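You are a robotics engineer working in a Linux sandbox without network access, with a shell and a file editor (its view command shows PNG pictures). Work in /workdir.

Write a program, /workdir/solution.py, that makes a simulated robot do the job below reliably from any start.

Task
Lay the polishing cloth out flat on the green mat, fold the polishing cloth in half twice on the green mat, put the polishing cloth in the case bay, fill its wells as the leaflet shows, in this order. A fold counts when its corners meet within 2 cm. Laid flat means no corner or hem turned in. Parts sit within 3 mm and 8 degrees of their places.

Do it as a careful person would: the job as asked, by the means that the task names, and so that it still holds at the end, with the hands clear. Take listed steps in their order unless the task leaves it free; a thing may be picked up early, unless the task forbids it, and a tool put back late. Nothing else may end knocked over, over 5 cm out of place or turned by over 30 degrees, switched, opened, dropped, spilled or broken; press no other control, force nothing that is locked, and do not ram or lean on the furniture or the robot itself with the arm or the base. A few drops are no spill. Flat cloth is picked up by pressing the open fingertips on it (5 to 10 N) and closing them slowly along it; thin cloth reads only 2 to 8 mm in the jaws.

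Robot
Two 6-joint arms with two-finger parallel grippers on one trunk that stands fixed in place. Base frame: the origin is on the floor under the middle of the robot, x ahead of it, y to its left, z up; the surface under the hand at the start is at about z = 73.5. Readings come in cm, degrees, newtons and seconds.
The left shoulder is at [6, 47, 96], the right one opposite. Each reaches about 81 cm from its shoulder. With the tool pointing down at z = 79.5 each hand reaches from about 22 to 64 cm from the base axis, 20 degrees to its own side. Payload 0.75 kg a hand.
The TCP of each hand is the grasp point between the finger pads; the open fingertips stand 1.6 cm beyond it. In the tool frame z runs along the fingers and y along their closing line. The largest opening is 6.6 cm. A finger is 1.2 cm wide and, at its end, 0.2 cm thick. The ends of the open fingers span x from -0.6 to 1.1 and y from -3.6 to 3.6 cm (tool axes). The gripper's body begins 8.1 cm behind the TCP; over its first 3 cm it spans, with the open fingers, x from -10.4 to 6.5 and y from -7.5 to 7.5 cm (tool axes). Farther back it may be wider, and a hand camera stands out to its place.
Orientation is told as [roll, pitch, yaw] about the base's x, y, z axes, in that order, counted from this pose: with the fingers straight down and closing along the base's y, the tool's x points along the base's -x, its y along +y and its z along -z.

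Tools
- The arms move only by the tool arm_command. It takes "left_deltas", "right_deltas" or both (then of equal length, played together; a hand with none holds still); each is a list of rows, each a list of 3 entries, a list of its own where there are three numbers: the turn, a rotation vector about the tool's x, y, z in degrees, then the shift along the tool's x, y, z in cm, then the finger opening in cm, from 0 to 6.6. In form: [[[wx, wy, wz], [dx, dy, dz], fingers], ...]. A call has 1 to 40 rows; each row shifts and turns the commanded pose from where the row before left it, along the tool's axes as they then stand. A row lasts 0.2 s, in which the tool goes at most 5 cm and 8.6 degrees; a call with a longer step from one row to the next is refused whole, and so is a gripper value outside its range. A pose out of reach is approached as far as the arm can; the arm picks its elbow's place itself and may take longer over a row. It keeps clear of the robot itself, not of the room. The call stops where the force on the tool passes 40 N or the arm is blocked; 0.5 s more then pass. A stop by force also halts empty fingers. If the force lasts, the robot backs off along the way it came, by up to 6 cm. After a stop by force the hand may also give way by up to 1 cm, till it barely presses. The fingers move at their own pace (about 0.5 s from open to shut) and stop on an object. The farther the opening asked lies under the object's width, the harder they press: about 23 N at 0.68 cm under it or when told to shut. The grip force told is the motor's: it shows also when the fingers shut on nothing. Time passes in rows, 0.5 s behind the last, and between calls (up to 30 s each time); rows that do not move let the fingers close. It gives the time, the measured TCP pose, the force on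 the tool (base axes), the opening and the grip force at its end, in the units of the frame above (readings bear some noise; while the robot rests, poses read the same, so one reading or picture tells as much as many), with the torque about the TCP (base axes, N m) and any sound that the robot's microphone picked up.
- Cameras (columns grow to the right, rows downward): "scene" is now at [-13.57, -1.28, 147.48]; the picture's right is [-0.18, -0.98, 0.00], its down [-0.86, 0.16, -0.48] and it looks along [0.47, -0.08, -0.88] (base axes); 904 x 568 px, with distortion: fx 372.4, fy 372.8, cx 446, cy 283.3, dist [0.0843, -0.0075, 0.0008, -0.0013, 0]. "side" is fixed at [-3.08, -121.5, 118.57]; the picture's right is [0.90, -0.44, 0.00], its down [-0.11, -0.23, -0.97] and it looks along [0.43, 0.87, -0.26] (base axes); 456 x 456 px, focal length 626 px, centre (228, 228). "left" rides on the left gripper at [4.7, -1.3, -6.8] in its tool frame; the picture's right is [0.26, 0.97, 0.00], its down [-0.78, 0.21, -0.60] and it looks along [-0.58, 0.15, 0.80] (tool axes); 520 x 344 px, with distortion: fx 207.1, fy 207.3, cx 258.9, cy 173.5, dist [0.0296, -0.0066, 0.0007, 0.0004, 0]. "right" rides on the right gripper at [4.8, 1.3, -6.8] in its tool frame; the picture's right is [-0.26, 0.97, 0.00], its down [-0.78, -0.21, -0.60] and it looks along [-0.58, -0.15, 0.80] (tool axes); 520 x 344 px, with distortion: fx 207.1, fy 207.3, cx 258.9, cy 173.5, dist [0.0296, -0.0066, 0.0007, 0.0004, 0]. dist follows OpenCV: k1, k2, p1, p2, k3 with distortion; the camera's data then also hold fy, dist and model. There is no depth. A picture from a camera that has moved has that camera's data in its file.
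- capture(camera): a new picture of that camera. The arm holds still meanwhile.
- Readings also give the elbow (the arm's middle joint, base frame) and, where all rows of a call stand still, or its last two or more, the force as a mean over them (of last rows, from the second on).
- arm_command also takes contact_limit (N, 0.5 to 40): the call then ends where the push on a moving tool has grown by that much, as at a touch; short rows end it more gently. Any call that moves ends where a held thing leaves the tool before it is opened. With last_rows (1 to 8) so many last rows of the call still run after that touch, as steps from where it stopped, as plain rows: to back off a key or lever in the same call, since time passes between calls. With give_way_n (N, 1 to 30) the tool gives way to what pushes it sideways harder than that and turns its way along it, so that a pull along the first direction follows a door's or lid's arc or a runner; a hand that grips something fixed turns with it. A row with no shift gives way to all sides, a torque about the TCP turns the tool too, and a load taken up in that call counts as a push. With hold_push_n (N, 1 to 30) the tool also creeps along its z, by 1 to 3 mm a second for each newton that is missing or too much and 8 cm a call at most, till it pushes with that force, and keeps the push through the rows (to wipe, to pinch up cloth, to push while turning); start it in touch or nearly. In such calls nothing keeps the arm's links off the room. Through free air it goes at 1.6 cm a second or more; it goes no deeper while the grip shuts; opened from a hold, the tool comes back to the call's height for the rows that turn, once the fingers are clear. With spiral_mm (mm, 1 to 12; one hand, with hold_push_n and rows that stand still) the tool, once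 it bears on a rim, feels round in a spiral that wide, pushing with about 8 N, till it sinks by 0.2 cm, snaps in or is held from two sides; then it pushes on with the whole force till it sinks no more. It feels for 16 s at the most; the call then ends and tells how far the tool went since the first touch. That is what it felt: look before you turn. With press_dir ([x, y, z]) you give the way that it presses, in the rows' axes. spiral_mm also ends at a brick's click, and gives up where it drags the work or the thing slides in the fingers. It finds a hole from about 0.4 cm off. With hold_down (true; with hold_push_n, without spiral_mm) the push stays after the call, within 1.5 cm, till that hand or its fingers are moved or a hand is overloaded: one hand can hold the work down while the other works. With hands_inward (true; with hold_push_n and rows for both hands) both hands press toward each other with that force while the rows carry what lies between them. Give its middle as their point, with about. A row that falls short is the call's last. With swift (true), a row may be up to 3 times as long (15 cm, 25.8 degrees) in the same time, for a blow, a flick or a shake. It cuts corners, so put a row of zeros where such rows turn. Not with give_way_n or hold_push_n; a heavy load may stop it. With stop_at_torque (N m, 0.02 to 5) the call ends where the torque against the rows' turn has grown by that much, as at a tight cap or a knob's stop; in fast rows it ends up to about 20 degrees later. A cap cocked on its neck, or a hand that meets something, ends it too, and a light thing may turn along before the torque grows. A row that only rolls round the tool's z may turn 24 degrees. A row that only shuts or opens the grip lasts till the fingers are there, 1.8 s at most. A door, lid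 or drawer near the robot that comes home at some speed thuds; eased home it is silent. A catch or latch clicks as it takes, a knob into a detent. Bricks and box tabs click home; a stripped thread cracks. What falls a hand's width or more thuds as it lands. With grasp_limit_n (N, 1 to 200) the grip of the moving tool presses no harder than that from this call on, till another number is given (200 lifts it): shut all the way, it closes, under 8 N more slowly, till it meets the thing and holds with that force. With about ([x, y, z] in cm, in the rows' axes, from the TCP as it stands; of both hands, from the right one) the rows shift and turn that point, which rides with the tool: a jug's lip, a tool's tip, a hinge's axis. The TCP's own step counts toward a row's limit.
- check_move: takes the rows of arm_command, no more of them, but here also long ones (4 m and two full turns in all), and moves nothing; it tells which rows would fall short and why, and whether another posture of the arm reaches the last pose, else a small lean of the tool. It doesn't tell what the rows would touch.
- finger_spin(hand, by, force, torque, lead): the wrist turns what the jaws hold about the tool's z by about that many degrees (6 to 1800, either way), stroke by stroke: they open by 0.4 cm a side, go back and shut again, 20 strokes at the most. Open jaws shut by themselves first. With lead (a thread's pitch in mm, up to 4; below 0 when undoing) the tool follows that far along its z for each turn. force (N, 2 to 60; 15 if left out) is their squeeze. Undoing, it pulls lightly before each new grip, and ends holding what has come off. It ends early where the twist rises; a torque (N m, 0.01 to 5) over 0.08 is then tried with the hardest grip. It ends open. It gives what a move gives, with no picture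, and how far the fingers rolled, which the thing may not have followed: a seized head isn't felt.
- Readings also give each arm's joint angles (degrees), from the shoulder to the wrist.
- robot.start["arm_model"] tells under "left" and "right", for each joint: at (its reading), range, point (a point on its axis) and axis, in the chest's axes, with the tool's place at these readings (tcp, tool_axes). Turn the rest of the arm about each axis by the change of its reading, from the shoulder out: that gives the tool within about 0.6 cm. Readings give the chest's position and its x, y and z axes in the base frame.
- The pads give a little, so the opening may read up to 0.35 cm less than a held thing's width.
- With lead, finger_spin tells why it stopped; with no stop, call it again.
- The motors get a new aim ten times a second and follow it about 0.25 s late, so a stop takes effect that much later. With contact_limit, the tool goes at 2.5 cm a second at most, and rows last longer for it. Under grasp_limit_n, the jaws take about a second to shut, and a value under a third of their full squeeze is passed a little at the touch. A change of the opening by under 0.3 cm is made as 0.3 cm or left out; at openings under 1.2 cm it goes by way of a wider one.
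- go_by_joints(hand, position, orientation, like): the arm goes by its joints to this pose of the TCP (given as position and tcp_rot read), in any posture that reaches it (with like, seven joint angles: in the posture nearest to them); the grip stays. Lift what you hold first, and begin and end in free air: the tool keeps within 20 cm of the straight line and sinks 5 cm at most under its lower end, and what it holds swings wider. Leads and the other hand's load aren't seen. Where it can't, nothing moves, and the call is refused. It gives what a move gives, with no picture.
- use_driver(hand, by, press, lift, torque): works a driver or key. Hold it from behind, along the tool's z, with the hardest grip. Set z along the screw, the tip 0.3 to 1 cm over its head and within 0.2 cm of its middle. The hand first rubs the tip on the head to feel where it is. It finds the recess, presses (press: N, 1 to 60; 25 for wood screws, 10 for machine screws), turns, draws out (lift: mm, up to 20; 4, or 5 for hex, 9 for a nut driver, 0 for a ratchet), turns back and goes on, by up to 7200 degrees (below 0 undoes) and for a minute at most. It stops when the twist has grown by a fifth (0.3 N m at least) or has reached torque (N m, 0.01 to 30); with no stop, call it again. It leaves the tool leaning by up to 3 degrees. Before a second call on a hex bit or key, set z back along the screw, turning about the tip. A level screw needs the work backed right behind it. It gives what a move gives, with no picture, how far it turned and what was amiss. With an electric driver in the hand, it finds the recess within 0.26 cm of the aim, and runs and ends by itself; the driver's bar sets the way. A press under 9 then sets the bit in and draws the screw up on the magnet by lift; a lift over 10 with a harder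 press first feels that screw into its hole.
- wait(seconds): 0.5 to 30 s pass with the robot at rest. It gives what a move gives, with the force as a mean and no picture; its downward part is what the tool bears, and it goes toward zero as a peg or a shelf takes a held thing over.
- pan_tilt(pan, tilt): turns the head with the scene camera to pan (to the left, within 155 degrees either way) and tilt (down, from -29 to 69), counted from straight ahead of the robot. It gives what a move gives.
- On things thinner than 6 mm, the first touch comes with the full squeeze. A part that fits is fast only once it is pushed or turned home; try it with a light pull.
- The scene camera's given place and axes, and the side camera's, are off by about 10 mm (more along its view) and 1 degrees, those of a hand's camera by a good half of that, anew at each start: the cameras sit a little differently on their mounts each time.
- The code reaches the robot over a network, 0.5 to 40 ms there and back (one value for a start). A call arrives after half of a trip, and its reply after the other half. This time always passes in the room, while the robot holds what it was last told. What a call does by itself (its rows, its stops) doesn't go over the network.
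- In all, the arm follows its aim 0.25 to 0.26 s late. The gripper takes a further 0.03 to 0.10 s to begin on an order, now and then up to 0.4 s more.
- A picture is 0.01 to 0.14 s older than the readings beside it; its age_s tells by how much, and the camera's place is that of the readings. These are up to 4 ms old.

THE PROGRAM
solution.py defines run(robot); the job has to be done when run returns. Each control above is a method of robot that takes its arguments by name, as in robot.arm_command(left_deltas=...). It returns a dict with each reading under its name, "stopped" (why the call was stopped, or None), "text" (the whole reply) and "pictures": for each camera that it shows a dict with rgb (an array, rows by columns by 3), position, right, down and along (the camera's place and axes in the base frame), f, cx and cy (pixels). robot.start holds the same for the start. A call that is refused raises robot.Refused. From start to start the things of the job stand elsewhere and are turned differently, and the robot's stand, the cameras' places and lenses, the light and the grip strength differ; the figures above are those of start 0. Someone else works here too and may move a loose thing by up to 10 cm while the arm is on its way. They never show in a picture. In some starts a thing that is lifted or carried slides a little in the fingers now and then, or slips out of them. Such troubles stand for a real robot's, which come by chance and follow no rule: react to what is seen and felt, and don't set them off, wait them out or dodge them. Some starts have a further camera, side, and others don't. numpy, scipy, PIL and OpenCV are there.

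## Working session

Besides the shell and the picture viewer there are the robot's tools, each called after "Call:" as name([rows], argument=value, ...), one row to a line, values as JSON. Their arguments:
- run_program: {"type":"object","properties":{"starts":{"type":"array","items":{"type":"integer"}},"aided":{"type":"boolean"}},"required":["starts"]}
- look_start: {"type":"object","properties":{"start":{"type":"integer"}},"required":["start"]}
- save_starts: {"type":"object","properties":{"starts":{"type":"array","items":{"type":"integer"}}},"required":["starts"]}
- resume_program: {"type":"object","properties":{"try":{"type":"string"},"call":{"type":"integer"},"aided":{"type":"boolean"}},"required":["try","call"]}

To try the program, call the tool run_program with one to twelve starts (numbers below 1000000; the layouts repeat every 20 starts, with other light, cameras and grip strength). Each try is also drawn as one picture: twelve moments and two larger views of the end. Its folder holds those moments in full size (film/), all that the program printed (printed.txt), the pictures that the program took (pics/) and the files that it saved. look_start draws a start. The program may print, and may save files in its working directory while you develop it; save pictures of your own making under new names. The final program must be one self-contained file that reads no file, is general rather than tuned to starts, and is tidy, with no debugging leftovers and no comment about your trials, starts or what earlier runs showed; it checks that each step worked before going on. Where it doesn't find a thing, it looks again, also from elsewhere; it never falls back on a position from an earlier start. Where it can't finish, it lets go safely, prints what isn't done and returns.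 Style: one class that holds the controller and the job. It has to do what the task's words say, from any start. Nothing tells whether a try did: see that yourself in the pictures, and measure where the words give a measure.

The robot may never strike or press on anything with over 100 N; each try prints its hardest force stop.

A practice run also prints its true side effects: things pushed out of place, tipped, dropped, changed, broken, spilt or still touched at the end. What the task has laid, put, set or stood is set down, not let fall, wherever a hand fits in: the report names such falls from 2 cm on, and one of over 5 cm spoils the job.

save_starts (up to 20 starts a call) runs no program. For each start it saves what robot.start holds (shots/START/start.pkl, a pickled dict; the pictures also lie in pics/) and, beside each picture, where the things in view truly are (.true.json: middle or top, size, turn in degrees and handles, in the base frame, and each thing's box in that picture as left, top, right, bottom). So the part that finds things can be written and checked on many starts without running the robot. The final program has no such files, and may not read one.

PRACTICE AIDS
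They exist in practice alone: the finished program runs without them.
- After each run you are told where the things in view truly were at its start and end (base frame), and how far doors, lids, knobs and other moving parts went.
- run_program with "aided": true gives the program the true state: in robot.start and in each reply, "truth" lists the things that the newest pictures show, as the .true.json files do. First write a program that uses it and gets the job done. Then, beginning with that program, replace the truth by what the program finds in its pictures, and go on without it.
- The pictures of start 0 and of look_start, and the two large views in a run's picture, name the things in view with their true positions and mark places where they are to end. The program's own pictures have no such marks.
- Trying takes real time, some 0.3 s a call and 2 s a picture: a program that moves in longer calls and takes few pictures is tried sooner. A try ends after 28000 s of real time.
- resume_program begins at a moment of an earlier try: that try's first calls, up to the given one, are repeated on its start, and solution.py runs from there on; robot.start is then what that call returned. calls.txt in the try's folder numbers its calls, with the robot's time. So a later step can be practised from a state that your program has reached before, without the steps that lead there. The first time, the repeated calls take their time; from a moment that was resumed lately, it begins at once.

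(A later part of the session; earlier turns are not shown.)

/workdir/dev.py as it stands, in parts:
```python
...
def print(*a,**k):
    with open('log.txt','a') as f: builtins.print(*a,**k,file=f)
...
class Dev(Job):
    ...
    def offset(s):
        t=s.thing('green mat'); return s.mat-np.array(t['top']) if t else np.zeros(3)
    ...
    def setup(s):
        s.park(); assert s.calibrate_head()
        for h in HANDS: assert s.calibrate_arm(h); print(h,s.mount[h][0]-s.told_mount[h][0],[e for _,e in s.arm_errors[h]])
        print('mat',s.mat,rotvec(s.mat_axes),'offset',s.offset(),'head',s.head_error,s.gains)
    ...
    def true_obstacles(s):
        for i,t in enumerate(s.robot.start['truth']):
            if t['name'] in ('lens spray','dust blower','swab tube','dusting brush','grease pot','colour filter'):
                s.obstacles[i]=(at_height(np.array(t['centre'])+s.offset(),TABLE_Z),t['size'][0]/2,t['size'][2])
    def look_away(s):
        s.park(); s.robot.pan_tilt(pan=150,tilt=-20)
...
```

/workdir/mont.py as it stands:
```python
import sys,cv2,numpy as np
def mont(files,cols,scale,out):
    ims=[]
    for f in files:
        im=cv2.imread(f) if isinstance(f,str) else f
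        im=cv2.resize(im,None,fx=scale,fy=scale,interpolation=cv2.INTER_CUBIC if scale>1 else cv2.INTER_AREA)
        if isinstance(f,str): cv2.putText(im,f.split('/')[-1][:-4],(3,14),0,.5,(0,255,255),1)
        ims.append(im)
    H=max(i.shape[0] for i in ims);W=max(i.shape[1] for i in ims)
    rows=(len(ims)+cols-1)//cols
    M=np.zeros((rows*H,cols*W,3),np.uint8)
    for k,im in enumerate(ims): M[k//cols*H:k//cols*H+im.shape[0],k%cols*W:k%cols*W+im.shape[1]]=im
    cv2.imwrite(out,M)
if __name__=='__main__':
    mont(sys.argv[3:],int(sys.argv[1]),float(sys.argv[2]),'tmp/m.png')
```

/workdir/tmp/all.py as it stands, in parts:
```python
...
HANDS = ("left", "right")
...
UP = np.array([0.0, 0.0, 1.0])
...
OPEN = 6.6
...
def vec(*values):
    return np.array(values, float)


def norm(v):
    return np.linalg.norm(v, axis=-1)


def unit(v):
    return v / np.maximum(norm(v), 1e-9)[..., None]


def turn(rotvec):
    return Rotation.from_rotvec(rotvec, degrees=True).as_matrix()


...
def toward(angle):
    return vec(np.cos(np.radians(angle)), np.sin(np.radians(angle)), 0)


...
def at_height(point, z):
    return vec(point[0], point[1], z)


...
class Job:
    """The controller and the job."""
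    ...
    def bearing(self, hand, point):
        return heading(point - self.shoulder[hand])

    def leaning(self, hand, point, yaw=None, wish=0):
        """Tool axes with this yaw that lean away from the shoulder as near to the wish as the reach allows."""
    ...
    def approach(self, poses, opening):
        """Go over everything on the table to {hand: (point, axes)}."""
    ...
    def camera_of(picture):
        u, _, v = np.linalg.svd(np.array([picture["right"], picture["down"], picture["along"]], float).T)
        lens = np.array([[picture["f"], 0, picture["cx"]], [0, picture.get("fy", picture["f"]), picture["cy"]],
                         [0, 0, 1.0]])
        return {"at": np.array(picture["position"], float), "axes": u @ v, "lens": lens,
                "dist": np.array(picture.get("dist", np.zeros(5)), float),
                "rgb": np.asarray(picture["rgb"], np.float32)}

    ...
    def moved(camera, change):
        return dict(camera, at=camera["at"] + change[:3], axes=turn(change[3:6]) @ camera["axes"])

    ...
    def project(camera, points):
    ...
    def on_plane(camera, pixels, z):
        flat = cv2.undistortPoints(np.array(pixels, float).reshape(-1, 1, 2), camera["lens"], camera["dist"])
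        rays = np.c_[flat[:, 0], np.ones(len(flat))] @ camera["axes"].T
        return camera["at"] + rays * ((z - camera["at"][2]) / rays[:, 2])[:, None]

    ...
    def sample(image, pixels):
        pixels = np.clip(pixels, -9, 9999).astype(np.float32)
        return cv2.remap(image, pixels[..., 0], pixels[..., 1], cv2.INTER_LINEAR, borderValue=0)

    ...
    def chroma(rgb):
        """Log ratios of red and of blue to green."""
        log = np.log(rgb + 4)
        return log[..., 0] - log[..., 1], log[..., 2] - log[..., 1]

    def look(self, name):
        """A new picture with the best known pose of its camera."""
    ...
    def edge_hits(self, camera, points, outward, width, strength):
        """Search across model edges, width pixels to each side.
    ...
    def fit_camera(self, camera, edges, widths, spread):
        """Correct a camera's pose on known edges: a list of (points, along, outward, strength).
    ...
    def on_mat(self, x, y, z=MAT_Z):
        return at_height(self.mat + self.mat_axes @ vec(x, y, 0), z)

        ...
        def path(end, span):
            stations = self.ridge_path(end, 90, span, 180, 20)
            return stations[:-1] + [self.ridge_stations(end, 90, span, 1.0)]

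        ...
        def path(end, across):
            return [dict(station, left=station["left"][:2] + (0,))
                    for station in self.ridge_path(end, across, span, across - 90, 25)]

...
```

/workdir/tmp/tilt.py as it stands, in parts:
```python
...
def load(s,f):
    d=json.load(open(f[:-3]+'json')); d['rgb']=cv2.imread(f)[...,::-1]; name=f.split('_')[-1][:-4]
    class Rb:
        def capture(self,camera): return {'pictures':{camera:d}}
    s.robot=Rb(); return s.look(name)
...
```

View /workdir/tmp/m.png

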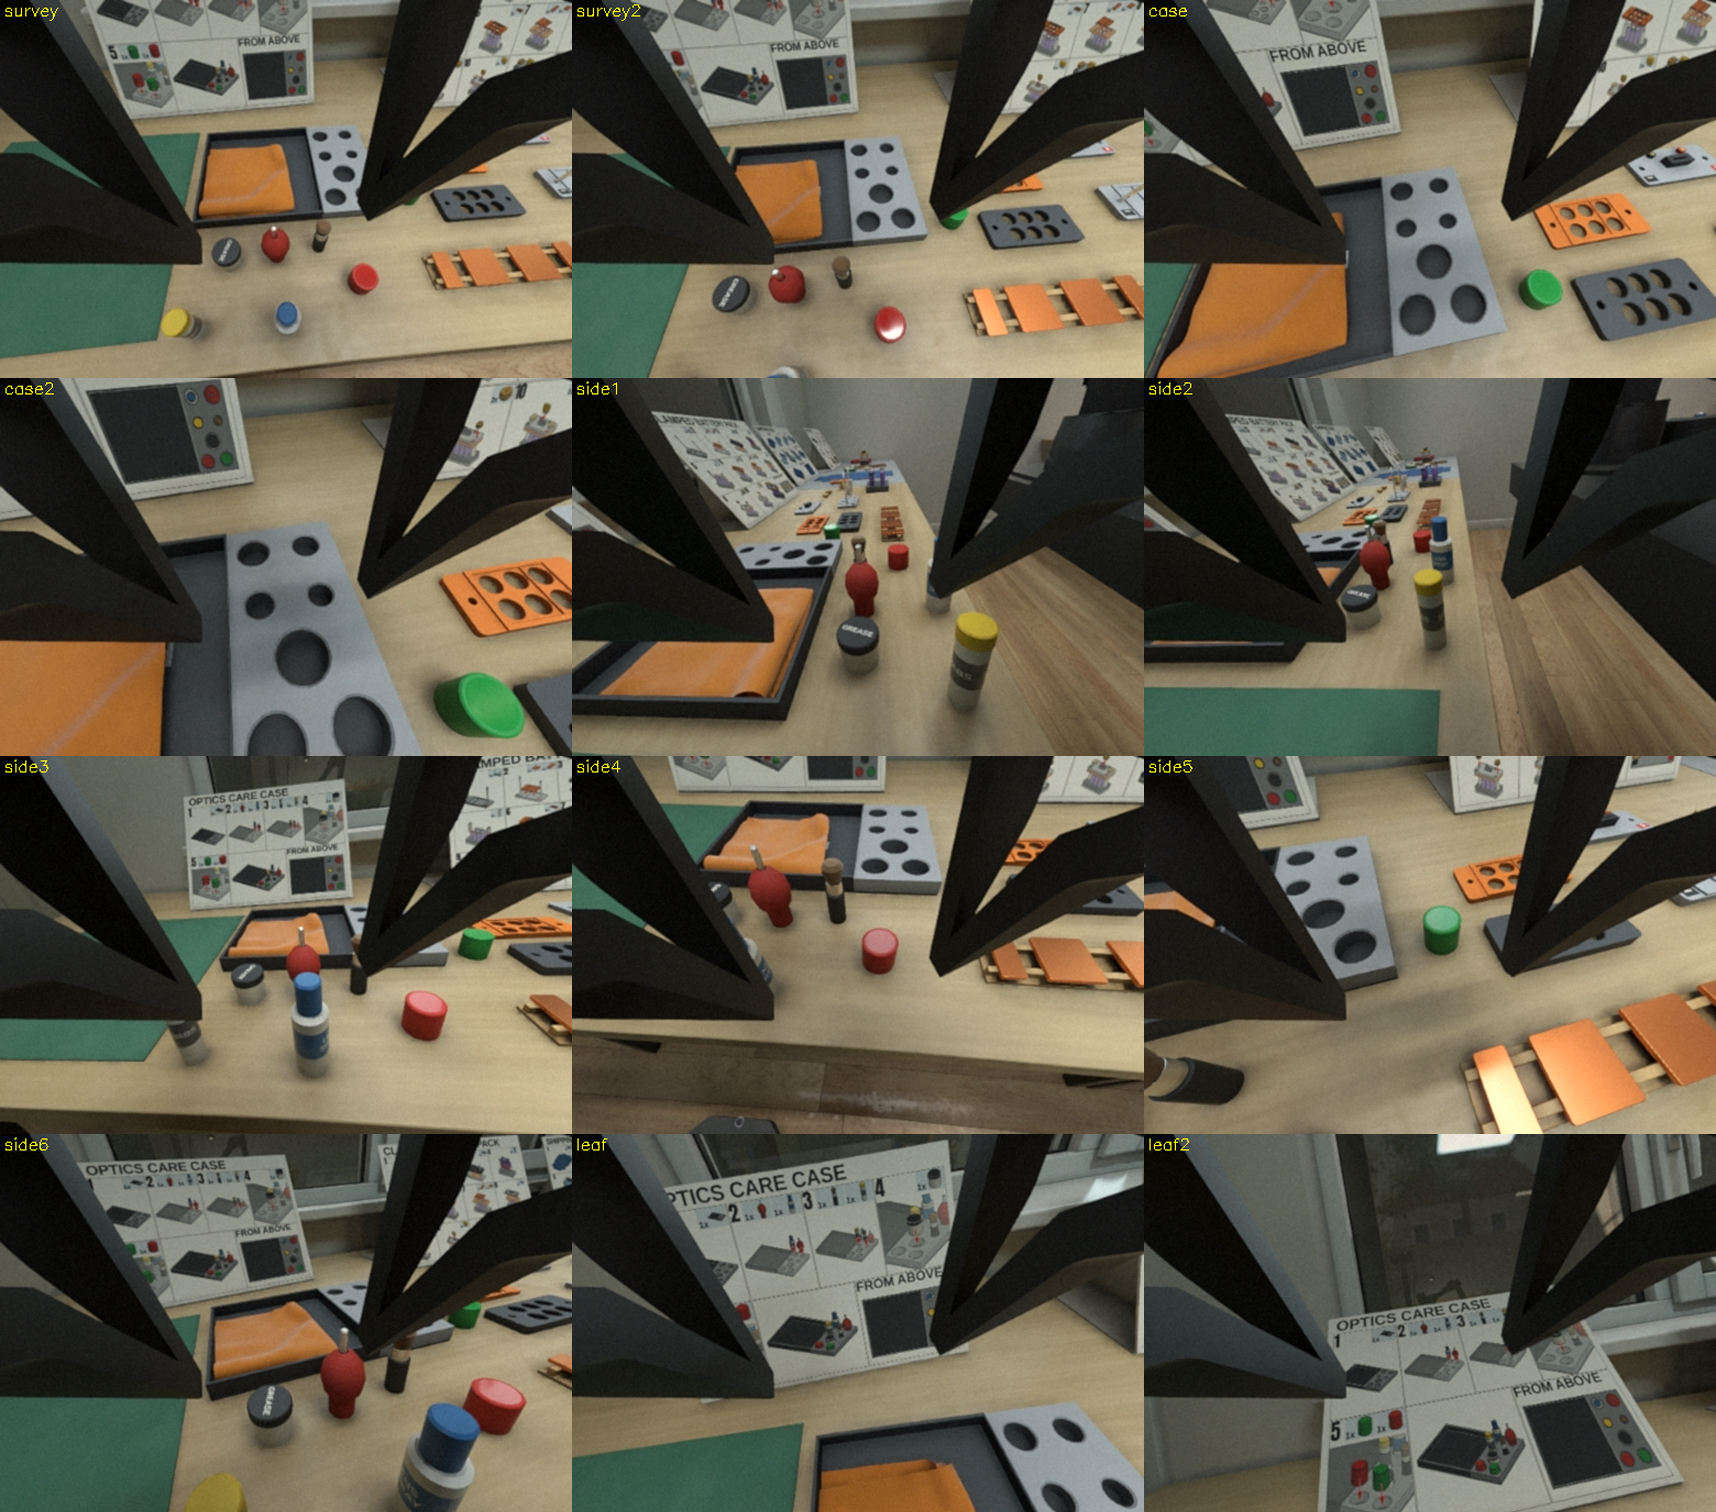

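```bash
cd /workdir; tail -22 runs/067_start0/log.txt | cut -c1-260; head -3 runs/068_start0/log.txt; python3 - <<'E'
import pickle,numpy as np
from dev import *
for k in range(7):
    d,n,t=pickle.load(open(f'runs/067_start0/state_{k:02d}.pkl','rb'))
    import builtins
    builtins.print(k,n,[ (d['command'][h][0]-np.array(d['reading'][h+'_position'])).round(2) for h in HANDS])
E
```

```text
[99] edge 29.47 t=130.5
[99] middle [-0.1  14.25  0.1 ] [-0.69 14.17  0.1 ] t=130.5
[100] edge 29.15 t=130.5
[100] middle [ -0.4  -15.25   0.1 ] [ -0.9  -15.21   0.1 ] t=130.5
[112] pinch t=146.2 | l at [-1.1 13.   1.7] lag [0.4 0.  1. ] yaw -91 lean 1 F [9.5, -6.3, -5.4] op 0.27 gf 4.7 | r at [ -1.2 -14.4   1. ] lag [0.3 0.4 1.7] yaw 90 lean 3 F [5.7, 4.4, -4.8] op 0.24 gf 22.9
[112] strip at [-16.8   0.    0. ] cost 22 t=146.2
[119] laid t=156.6 | l at [-17.   13.5   1.5] lag [ 0.2  0.5 -0.5] yaw -90 lean 1 F [-4.8, 3.9, 2.8] op 0.27 gf 4.4 | r at [-16.8 -13.8   1.2] lag [-0.  -0.1 -0.2] yaw 90 lean 1 F [-5.2, -6.7, 2.9] op 0.22 gf 23.1
[123] SNAP 4 see t=162.8 [[-3.8, 14.7, 0.6], [-3.3, -15.0, 0.2], [-3.3, -14.9, 0.9], [-3.8, 14.7, 0.8]] top 74.6 open 0.5
    area 451 sides 15.5 30.2 over -0.0 | [ -2.7 -15.1] y136 a89 b0.3 r32,17 d0.1 | [-17.8 -15.7] y47 a86 b0.3 r17,32 d0.1 | [-3.1 15. ] y-134 a83 b0.3 r17,32 d0.3 | [-18.6  14.4] y-42 a91 b0.5 r32,16 d0.7
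RESULT fold1 0.71
[140] slid [-1.35 -0.09  0.05] t=179.6
[155] pinch t=197.9 | l at [-3.7  0.2  1.5] lag [ 0.4 -0.2  1.3] yaw 3 lean 9 F [3.0, -3.4, -5.5] op 0.18 gf 23.3 | r at [-15.9  -0.8   1.4] lag [-0.1  0.2  1.5] yaw 2 lean 24 F [6.6, 17.5, -5.3] op 0.19 gf 18.9
[155] square at [-0.52  2.    0.  ] 45 cost 6 t=197.9
[158] laid t=207.4 | l at [3.5 6.3 1.2] lag [ 0.3 -0.  -0. ] yaw 45 lean 4 F [-15.7, 11.4, 2.3] op 0.18 gf 22.9 | r at [-4.5 -2.1  1.6] lag [-0.3 -0.2 -0.4] yaw 45 lean 25 F [2.9, 3.4, 2.6] op 0.21 gf 19.4
[162] SNAP 5 see t=214.2 [[-3.3, 16.1, 0.7], [-3.9, 15.3, 0.2], [-3.7, 15.2, 0.1], [-4.8, 15.4, 0.4]] top 76.2 open 0.26
    area 234 sides 15.8 16.0 over -2.5 | [-2.7 16.3] y-102 a100 b0.3 r6,16 d0.6 | [6.3 5.3] y178 a99 b0.5 r15,14 d1.0 | [-4.1 -4.9] y87 a97 b0.6 r13,16 d1.1 | [-14.8   6.2] y-4 a97 b0.7 r9,15 d1.4
SPREAD 3d 1.68 2d 1.66
[176] pinch t=228.7 | r at [-0.7  1.6  1.2] lag [0.2 0.3 1.9] yaw 44 lean 40 F [6.5, 10.7, -6.1] op 0.34 gf 23.2
[177] laid t=235.3 | r at [  5.8 -35.9   1. ] lag [ 0.4 -1.   0.8] yaw -1 lean 1 F [15.1, 7.6, -2.6] op 0.37 gf 23.3
True
[181] SNAP 6 end t=241.3 [[12.0, -21.6, 0.9], [11.6, -21.7, 0.5], [11.6, -21.9, 0.3], [10.5, -21.5, 0.9]] top 76.1 open 0.25
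SPREAD 3d 1.50 2d 1.50
[183] survey t=243.7 | r at [-17.5 -34.8  24.3] lag [ 0.2  0.3 -0. ] yaw 10 lean 0 F [-6.0, -5.9, -2.9] op 6.58 gf 0.0
[185] survey2 t=245.5 | r at [-13.3 -42.4  22.7] lag [-0.  -0.1 -0.4] yaw 10 lean 0 F [-0.7, 0.9, 3.0] op 6.58 gf 0.0
[187] case t=247.2 | r at [ -1.7 -46.4  18.2] lag [ 0.4 -0.1  0.1] yaw 5 lean 0 F [-11.5, -1.8, -1.6] op 6.58 gf 0.2
0 17 [array([ 0.1 , -0.11,  0.26]), array([-0.07, -0.19, -0.09])]
1 36 [array([0.11, 0.02, 0.3 ]), array([ 0.05, -0.12,  0.06])]
2 65 [array([0.13, 0.02, 0.16]), array([-0.11, -0.26, -0.  ])]
3 97 [array([0.33, 0.05, 0.53]), array([ 0.18, -0.19,  0.4 ])]
4 123 [array([0.46, 0.13, 0.53]), array([ 0.34, -0.23,  0.43])]
5 162 [array([0.  , 0.07, 0.02]), array([ 0.28, -0.24,  0.02])]
6 181 [array([0.17, 0.08, 0.19]), array([ 0.1 , -0.04, -0.03])]
```

```bash
cd /workdir; cat > tmp/prof.py <<'E'
import pickle,numpy as np,cv2
from dev import *
from mont import mont
import builtins
mat,ma,off,d=pickle.load(open('runs/068_start0/data.pkl','rb'))
D={t:(c,tr) for t,c,tr,o in d}
P={'spray':(32.7,-27.9),'blower':(41.3,-27.2),'swab':(33.1,-17.2),'brush':(42.0,-33.4),'pot':(41.3,-20.6),'red':(36.6,-38.0)}
ims=[]
for n,tag in (('spray','side3'),('spray','side2'),('blower','side1'),('blower','side6'),('swab','side1'),('brush','side4'),('pot','side1'),('red','side1')):
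    c=dict(D[tag][0]); c['rgb']=c['rgb'].astype(np.float32)
    f=vec(*P[n],73.5)+at_height(off,0); u=unit(np.cross(UP,c['at']-f))
    X=f+u*np.arange(-3.5,3.5,0.025)[None,:,None]+UP*np.arange(11,-2,-0.025)[:,None,None]
    im=np.clip(255*(Job.sample(c['rgb'],Job.project(c,X))/255)**0.7,0,255).astype(np.uint8)[...,::-1].copy()
    for z in range(0,11): cv2.line(im,(0,int((11-z)*40)),(12,int((11-z)*40)),(0,255,255)); cv2.putText(im,str(z),(14,int((11-z)*40)+4),0,.4,(0,255,255))
    for x in range(-3,4): cv2.line(im,(140+x*40,505),(140+x*40,520),(0,255,255))
    v=c['at']-f-UP*4; cv2.putText(im,'%s el%.0f'%(n,np.degrees(np.arcsin(unit(v)[2]))),(3,14),0,.5,(0,255,255)); ims.append(im)
mont(ims,4,1.0,'tmp/m.png')
E
PYTHONPATH=. python3 tmp/prof.py
```

```text
Traceback (most recent call last):
  File "/workdir/tmp/prof.py", line 1, in <module>
    import pickle,numpy as np,cv2
ModuleNotFoundError: No module named 'cv2'
```

View /workdir/tmp/m.png

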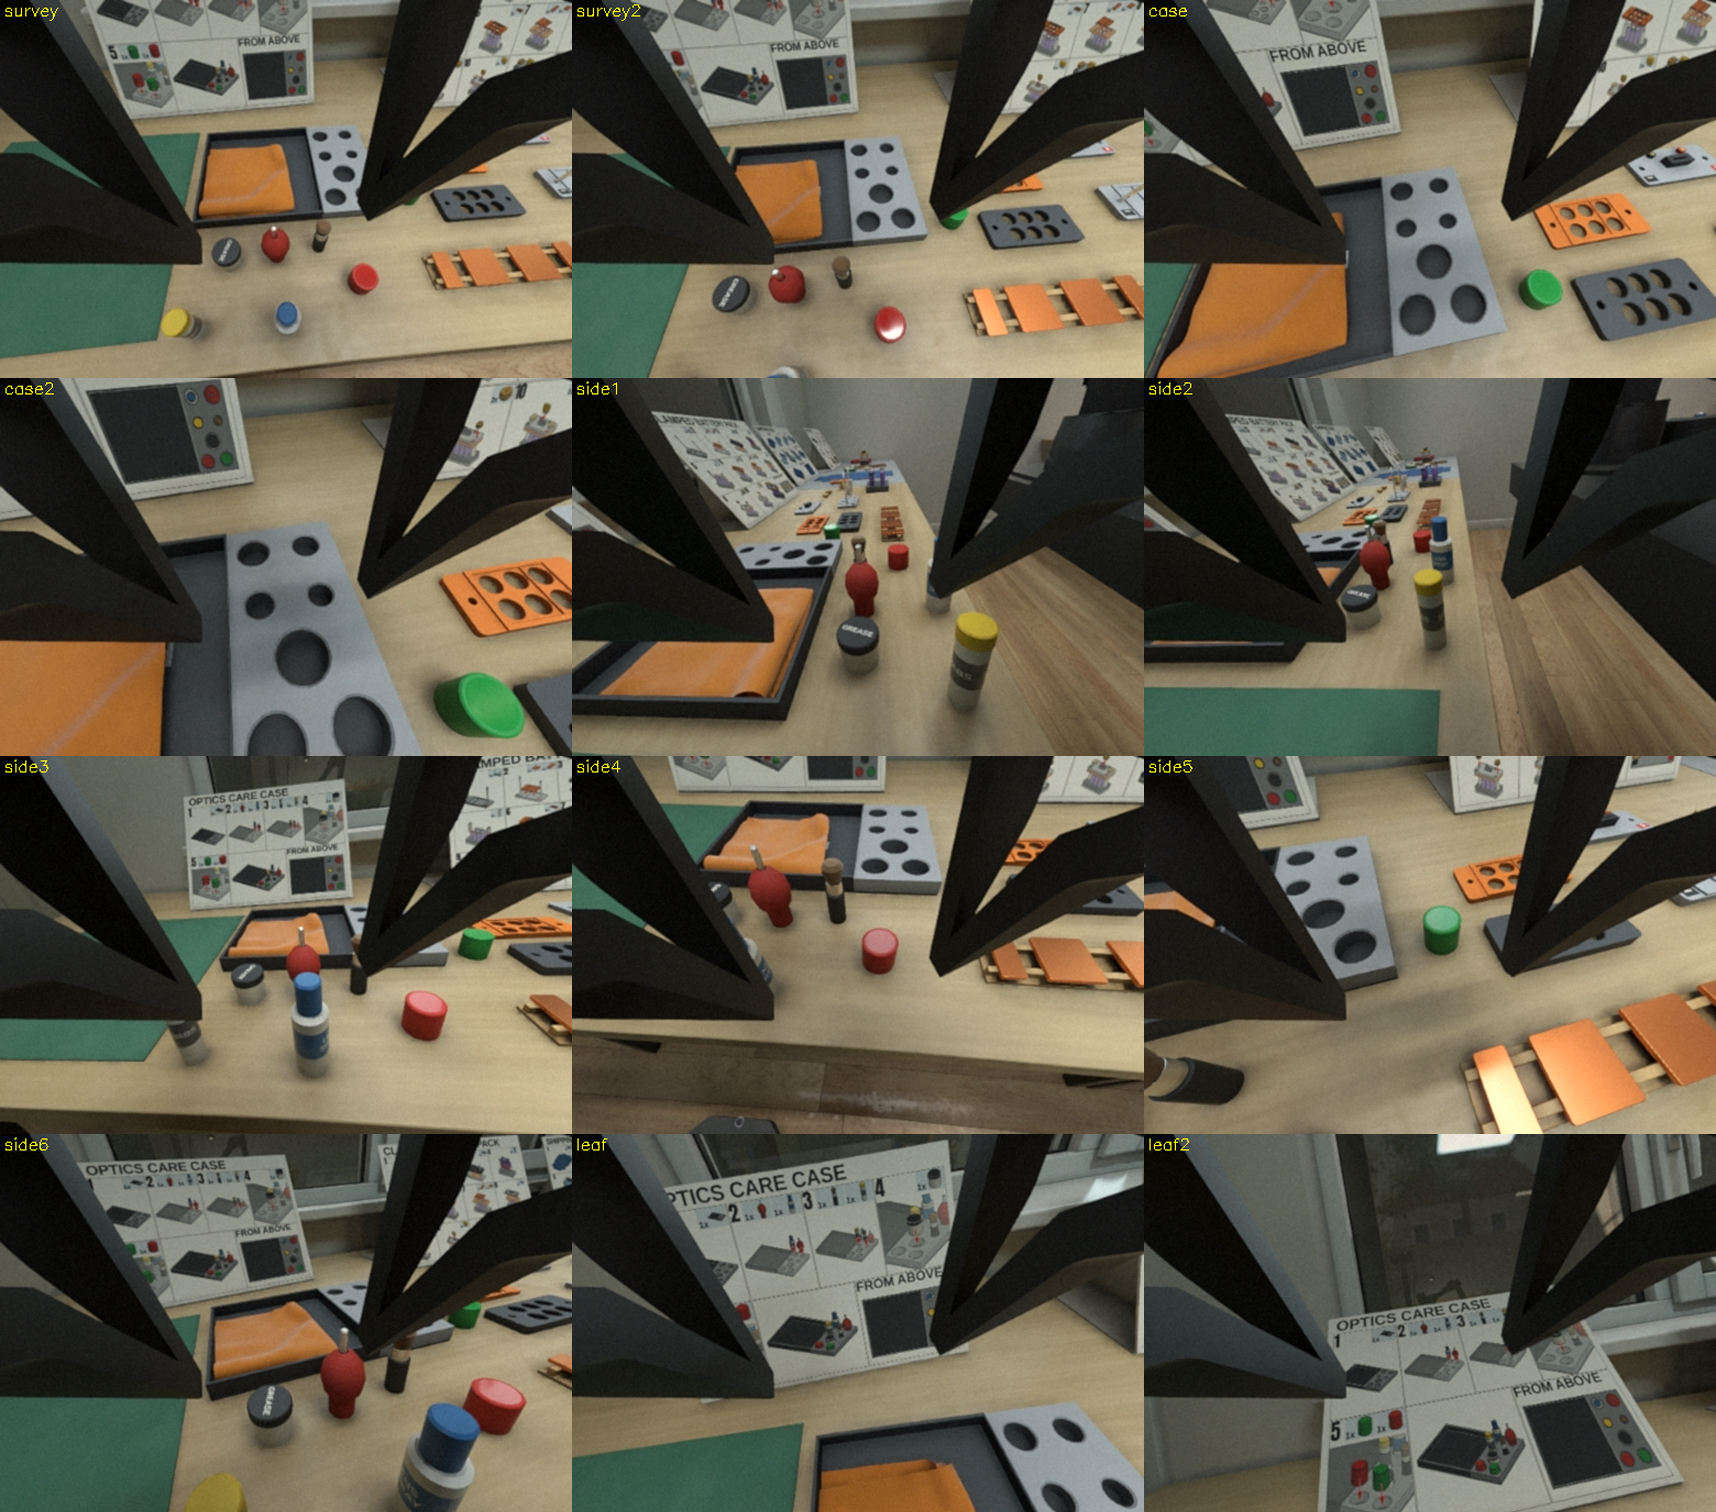

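```bash
cd /workdir; rm -f tmp/m.png; python3 - < tmp/prof.py
```

```text
(no output)
```

View /workdir/tmp/m.png

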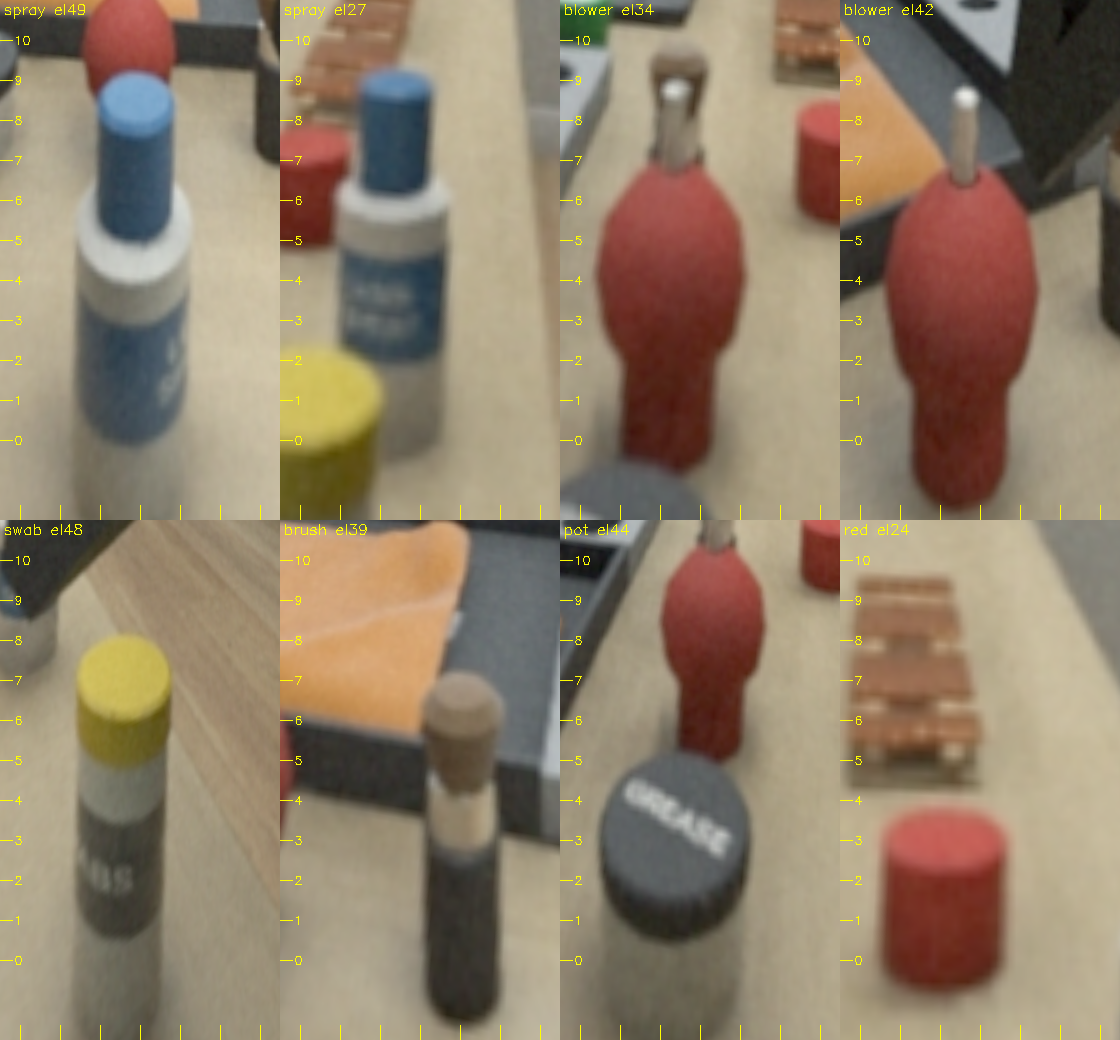

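```bash
cd /workdir; cat > tmp/wells.py <<'E'
import pickle,numpy as np,cv2
from dev import *
from mont import mont
from builtins import print
s=Job.__new__(Job)
views=[]
mat,ma,off,d=pickle.load(open('runs/068_start0/data.pkl','rb'))
for t,c,tr,o in d:
    if t in('case',): views.append((dict(c,rgb=c['rgb'].astype(np.float32)),vec(56.5,-30,75.9)+at_height(off,0)))
for st in (1,2,5,7,16,19):
    mat,d=pickle.load(open(f'runs/005_start{st}/data.pkl','rb'))
    for i in (8,9): views.append((Job.camera_of(d[i][2]),at_height(mat+vec(5.5,-36,0),75.9)))
W=np.array([[7.2,-7.5,1.5],[7.2,-12.5,1.3],[1.9,-7.5,1.2],[1.9,-12.5,1.05],[-2.6,-10,1.85],[-7.2,-7.5,1.7],[-7.2,-12.5,1.7]])
ims=[];res=[]
for c,centre in views:
    # initial pose from well blobs
    g=cv2.GaussianBlur(c['rgb'],(0,0),1).mean(-1)
    best=None
    pts=np.array([[w[0]+f*w[2]*np.cos(a),w[1]+f*w[2]*np.sin(a),0] for f in (0.6,1.35) for w in W for a in np.arange(8)*np.pi/4])
    sh=np.stack(np.meshgrid(np.arange(-6,6,.2),np.arange(-6,6,.2),[0]),-1).reshape(-1,3)
    for yaw in range(-6,7,2):
      for dz in (-2,-1,0,1,2):
        P=centre+pts@turn(UP*yaw).T+sh[:,None]+UP*dz
        v=np.log(Job.sample(g,Job.project(c,P))+10); sc=np.clip(v[:,56:]-v[:,:56],-1,.6).mean(1)
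        if best is None or sc.max()>best[0]: best=(sc.max(),yaw,sh[sc.argmax()]+UP*dz)
    _,yaw,shift=best; R=turn(-UP*yaw)
    c=dict(c,at=R@(c['at']-centre-shift),axes=R@c['axes'])
    def wells(W):
        e=[]
        for w in W:
            o=np.array([toward(a) for a in range(0,360,15)]); e.append((vec(w[0],w[1],0)+o*w[2],np.cross(UP,o),o,lambda i,u:1.0*(u[...,1]>1.15*i[...,1])))
        return e
    def line(a,b,out,f): a,b=vec(*a),vec(*b); return (a+(b-a)*np.linspace(.05,.95,30)[:,None],np.tile(b-a,(30,1)),np.tile(vec(*out),(30,1)),f)
    wood=lambda i,u:1.0*(Job.chroma(i)[1]-Job.chroma(u)[1]>0.12)
    lines=[line((10,-15,0),(10,-5,0),(1,0,0),wood),line((10,-15,0),(-10,-15,0),(0,-1,0),wood),line((10,-5,0),(-10,-5,0),(0,1,0),lambda i,u:1.0*(i[...,1]>1.5*u[...,1])),line((10,-5,0),(10,15,0),(1,0,0),lambda i,u:1.0*(u[...,1]>1.5*i[...,1]))]
    ch,seen=s.fit_camera(c,wells(W)+lines,(5,3,2),vec(2,2,2,5,5,5)); c=Job.moved(c,ch)
    X=np.stack(np.meshgrid(np.arange(11.5,-11.5,-.05),np.arange(-3,-17,-.05),[0],indexing='ij'),-1)[:,:,0]
    im=np.clip(Job.sample(c['rgb'],Job.project(c,X)),0,255).astype(np.uint8)[...,::-1].copy()
    r=[]
    for p,al,o,f in wells(W):
        h,_,rt=s.edge_hits(c,p,o,3,f); q=Job.on_plane(c,h[rt>0],0)[:,:2] if (rt>0).sum()>12 else None
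        r.append(least_squares(lambda x:norm(q-x[:2])-x[2],[*q.mean(0),1.5],loss='cauchy',f_scale=.05).x if q is not None else [np.nan]*3)
    e=[]
    for (p,al,o,f),ax in zip(lines,(0,1,1,0)):
        h,_,rt=s.edge_hits(c,p,o,3,f); e.append(np.median(Job.on_plane(c,h,0)[rt>0,ax]) if (rt>0).sum()>8 else np.nan)
    res.append(r); print('%.2f'%best[0],seen.mean().round(2),np.round(e,2),c['at'])
    for x in (10,-10): cv2.line(im,(0,int((11.5-x)*20)),(20,int((11.5-x)*20)),(0,255,255))
    for y in (-5,-15): cv2.line(im,(int((-3-y)*20),0),(int((-3-y)*20),20),(0,255,255))
    ims.append(im)
print(np.nanmedian(res,0)); print(np.nanstd(res,0))
mont([ims[i] for i in (0,2,4,8,12)],5,1.0,'tmp/m.png')
E
rm -f tmp/m.png; python3 - < tmp/wells.py
```

```text
0.60 0.83 [ 10.   -15.32  -5.    10.02] [-10.14  -8.53  24.85]
0.60 0.88 [ 10.   -15.36  -5.    10.04] [-14.42  -4.48  28.94]
0.52 0.67 [ 10.   -15.31  -5.    10.15] [-3.82 -8.14 23.22]
0.60 0.86 [ 10.05 -15.37  -5.    10.05] [-15.78  -4.56  31.76]
0.60 0.81 [ 10.   -15.34  -5.      nan] [-3.18 -8.22 25.72]
0.60 0.86 [ 10.   -15.35  -5.    10.  ] [-14.64  -4.8   31.78]
0.55 0.77 [ 10.02 -15.33  -5.02  10.06] [-5.34 -8.12 24.61]
0.60 0.86 [ 10.05 -15.36  -5.02  10.  ] [-15.39  -4.21  30.1 ]
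0.60 0.81 [ 10.   -15.33  -5.      nan] [-2.51 -7.45 24.71]
0.60 0.85 [ 10.   -15.36  -5.    10.04] [-15.14  -4.35  29.24]
0.60 0.81 [ 10.02 -15.34  -5.    10.1 ] [-2.2  -7.22 23.98]
0.60 0.86 [ 10.05 -15.36  -5.    10.  ] [-15.62  -4.54  30.16]
0.60 0.81 [ 10.   -15.33  -5.    10.07] [-3.06 -7.93 24.7 ]
[[  7.15  -7.47   1.45]
 [  7.16 -12.46   1.26]
 [  1.82  -7.47   1.17]
 [  1.83 -12.48   1.01]
 [ -2.57  -9.99   1.89]
 [ -7.19  -7.47   1.7 ]
 [ -7.19 -12.52   1.7 ]]
[[0.03 0.02 0.02]
 [0.02 0.02 0.01]
 [0.02 0.01 0.02]
 [0.02 0.01 0.02]
 [0.02 0.01 0.01]
 [0.01 0.01 0.01]
 [0.01 0.01 0.01]]
```

View /workdir/tmp/m.png

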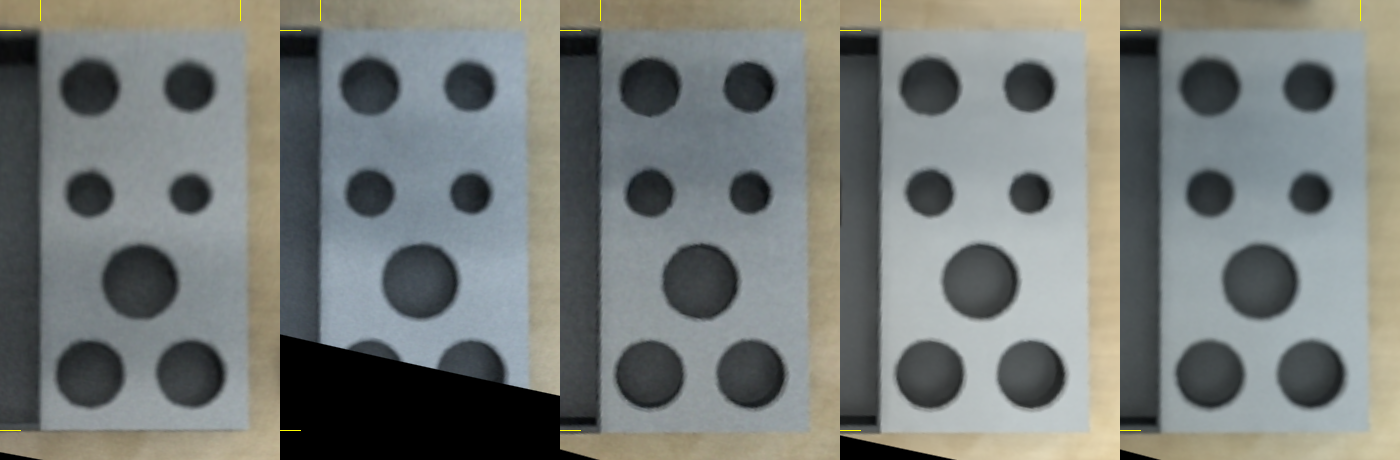

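```bash
cd /workdir; cat > solution.py <<'E'
import sys; sys.path.insert(0,'/workdir')
from dev import *
from dev import print
def run(robot):
    s=Dev(robot); s.setup(); s.true_obstacles()
    out=[]; T=[t for t in robot.start['truth']]
    def pic(h,tag):
        cam=s.look(h); out.append((tag,dict(cam,rgb=np.clip(cam['rgb'],0,255).astype(np.uint8)),s.robot.truth,s.reading['right_opening']))
        pickle.dump((s.mat,s.mat_axes,s.offset(),s.mount,out),open('data.pkl','wb'))
    h='right'
    try:
        pic('scene','scene')
        L=[t for t in s.robot.truth if t['name'] in ('lens spray','dust blower','swab tube','dusting brush','grease pot','colour filter')]
        for k,t in enumerate(L):
            p=at_height(np.array(t['centre'])+s.offset(),88 if k%2 else 84.5)
            axes=s.leaning(h,p,s.bearing(h,p)+(0,40,-40)[k%3],(0,0,15)[k%3])
            s.approach({h:(p,axes)},OPEN); pic(h,t['name'])
        p=s.on_mat(1,-46,90); s.approach({h:(p,s.leaning(h,p))},OPEN); pic(h,'case')
    finally: s.look_away()
E
```

```text
(no output)
```

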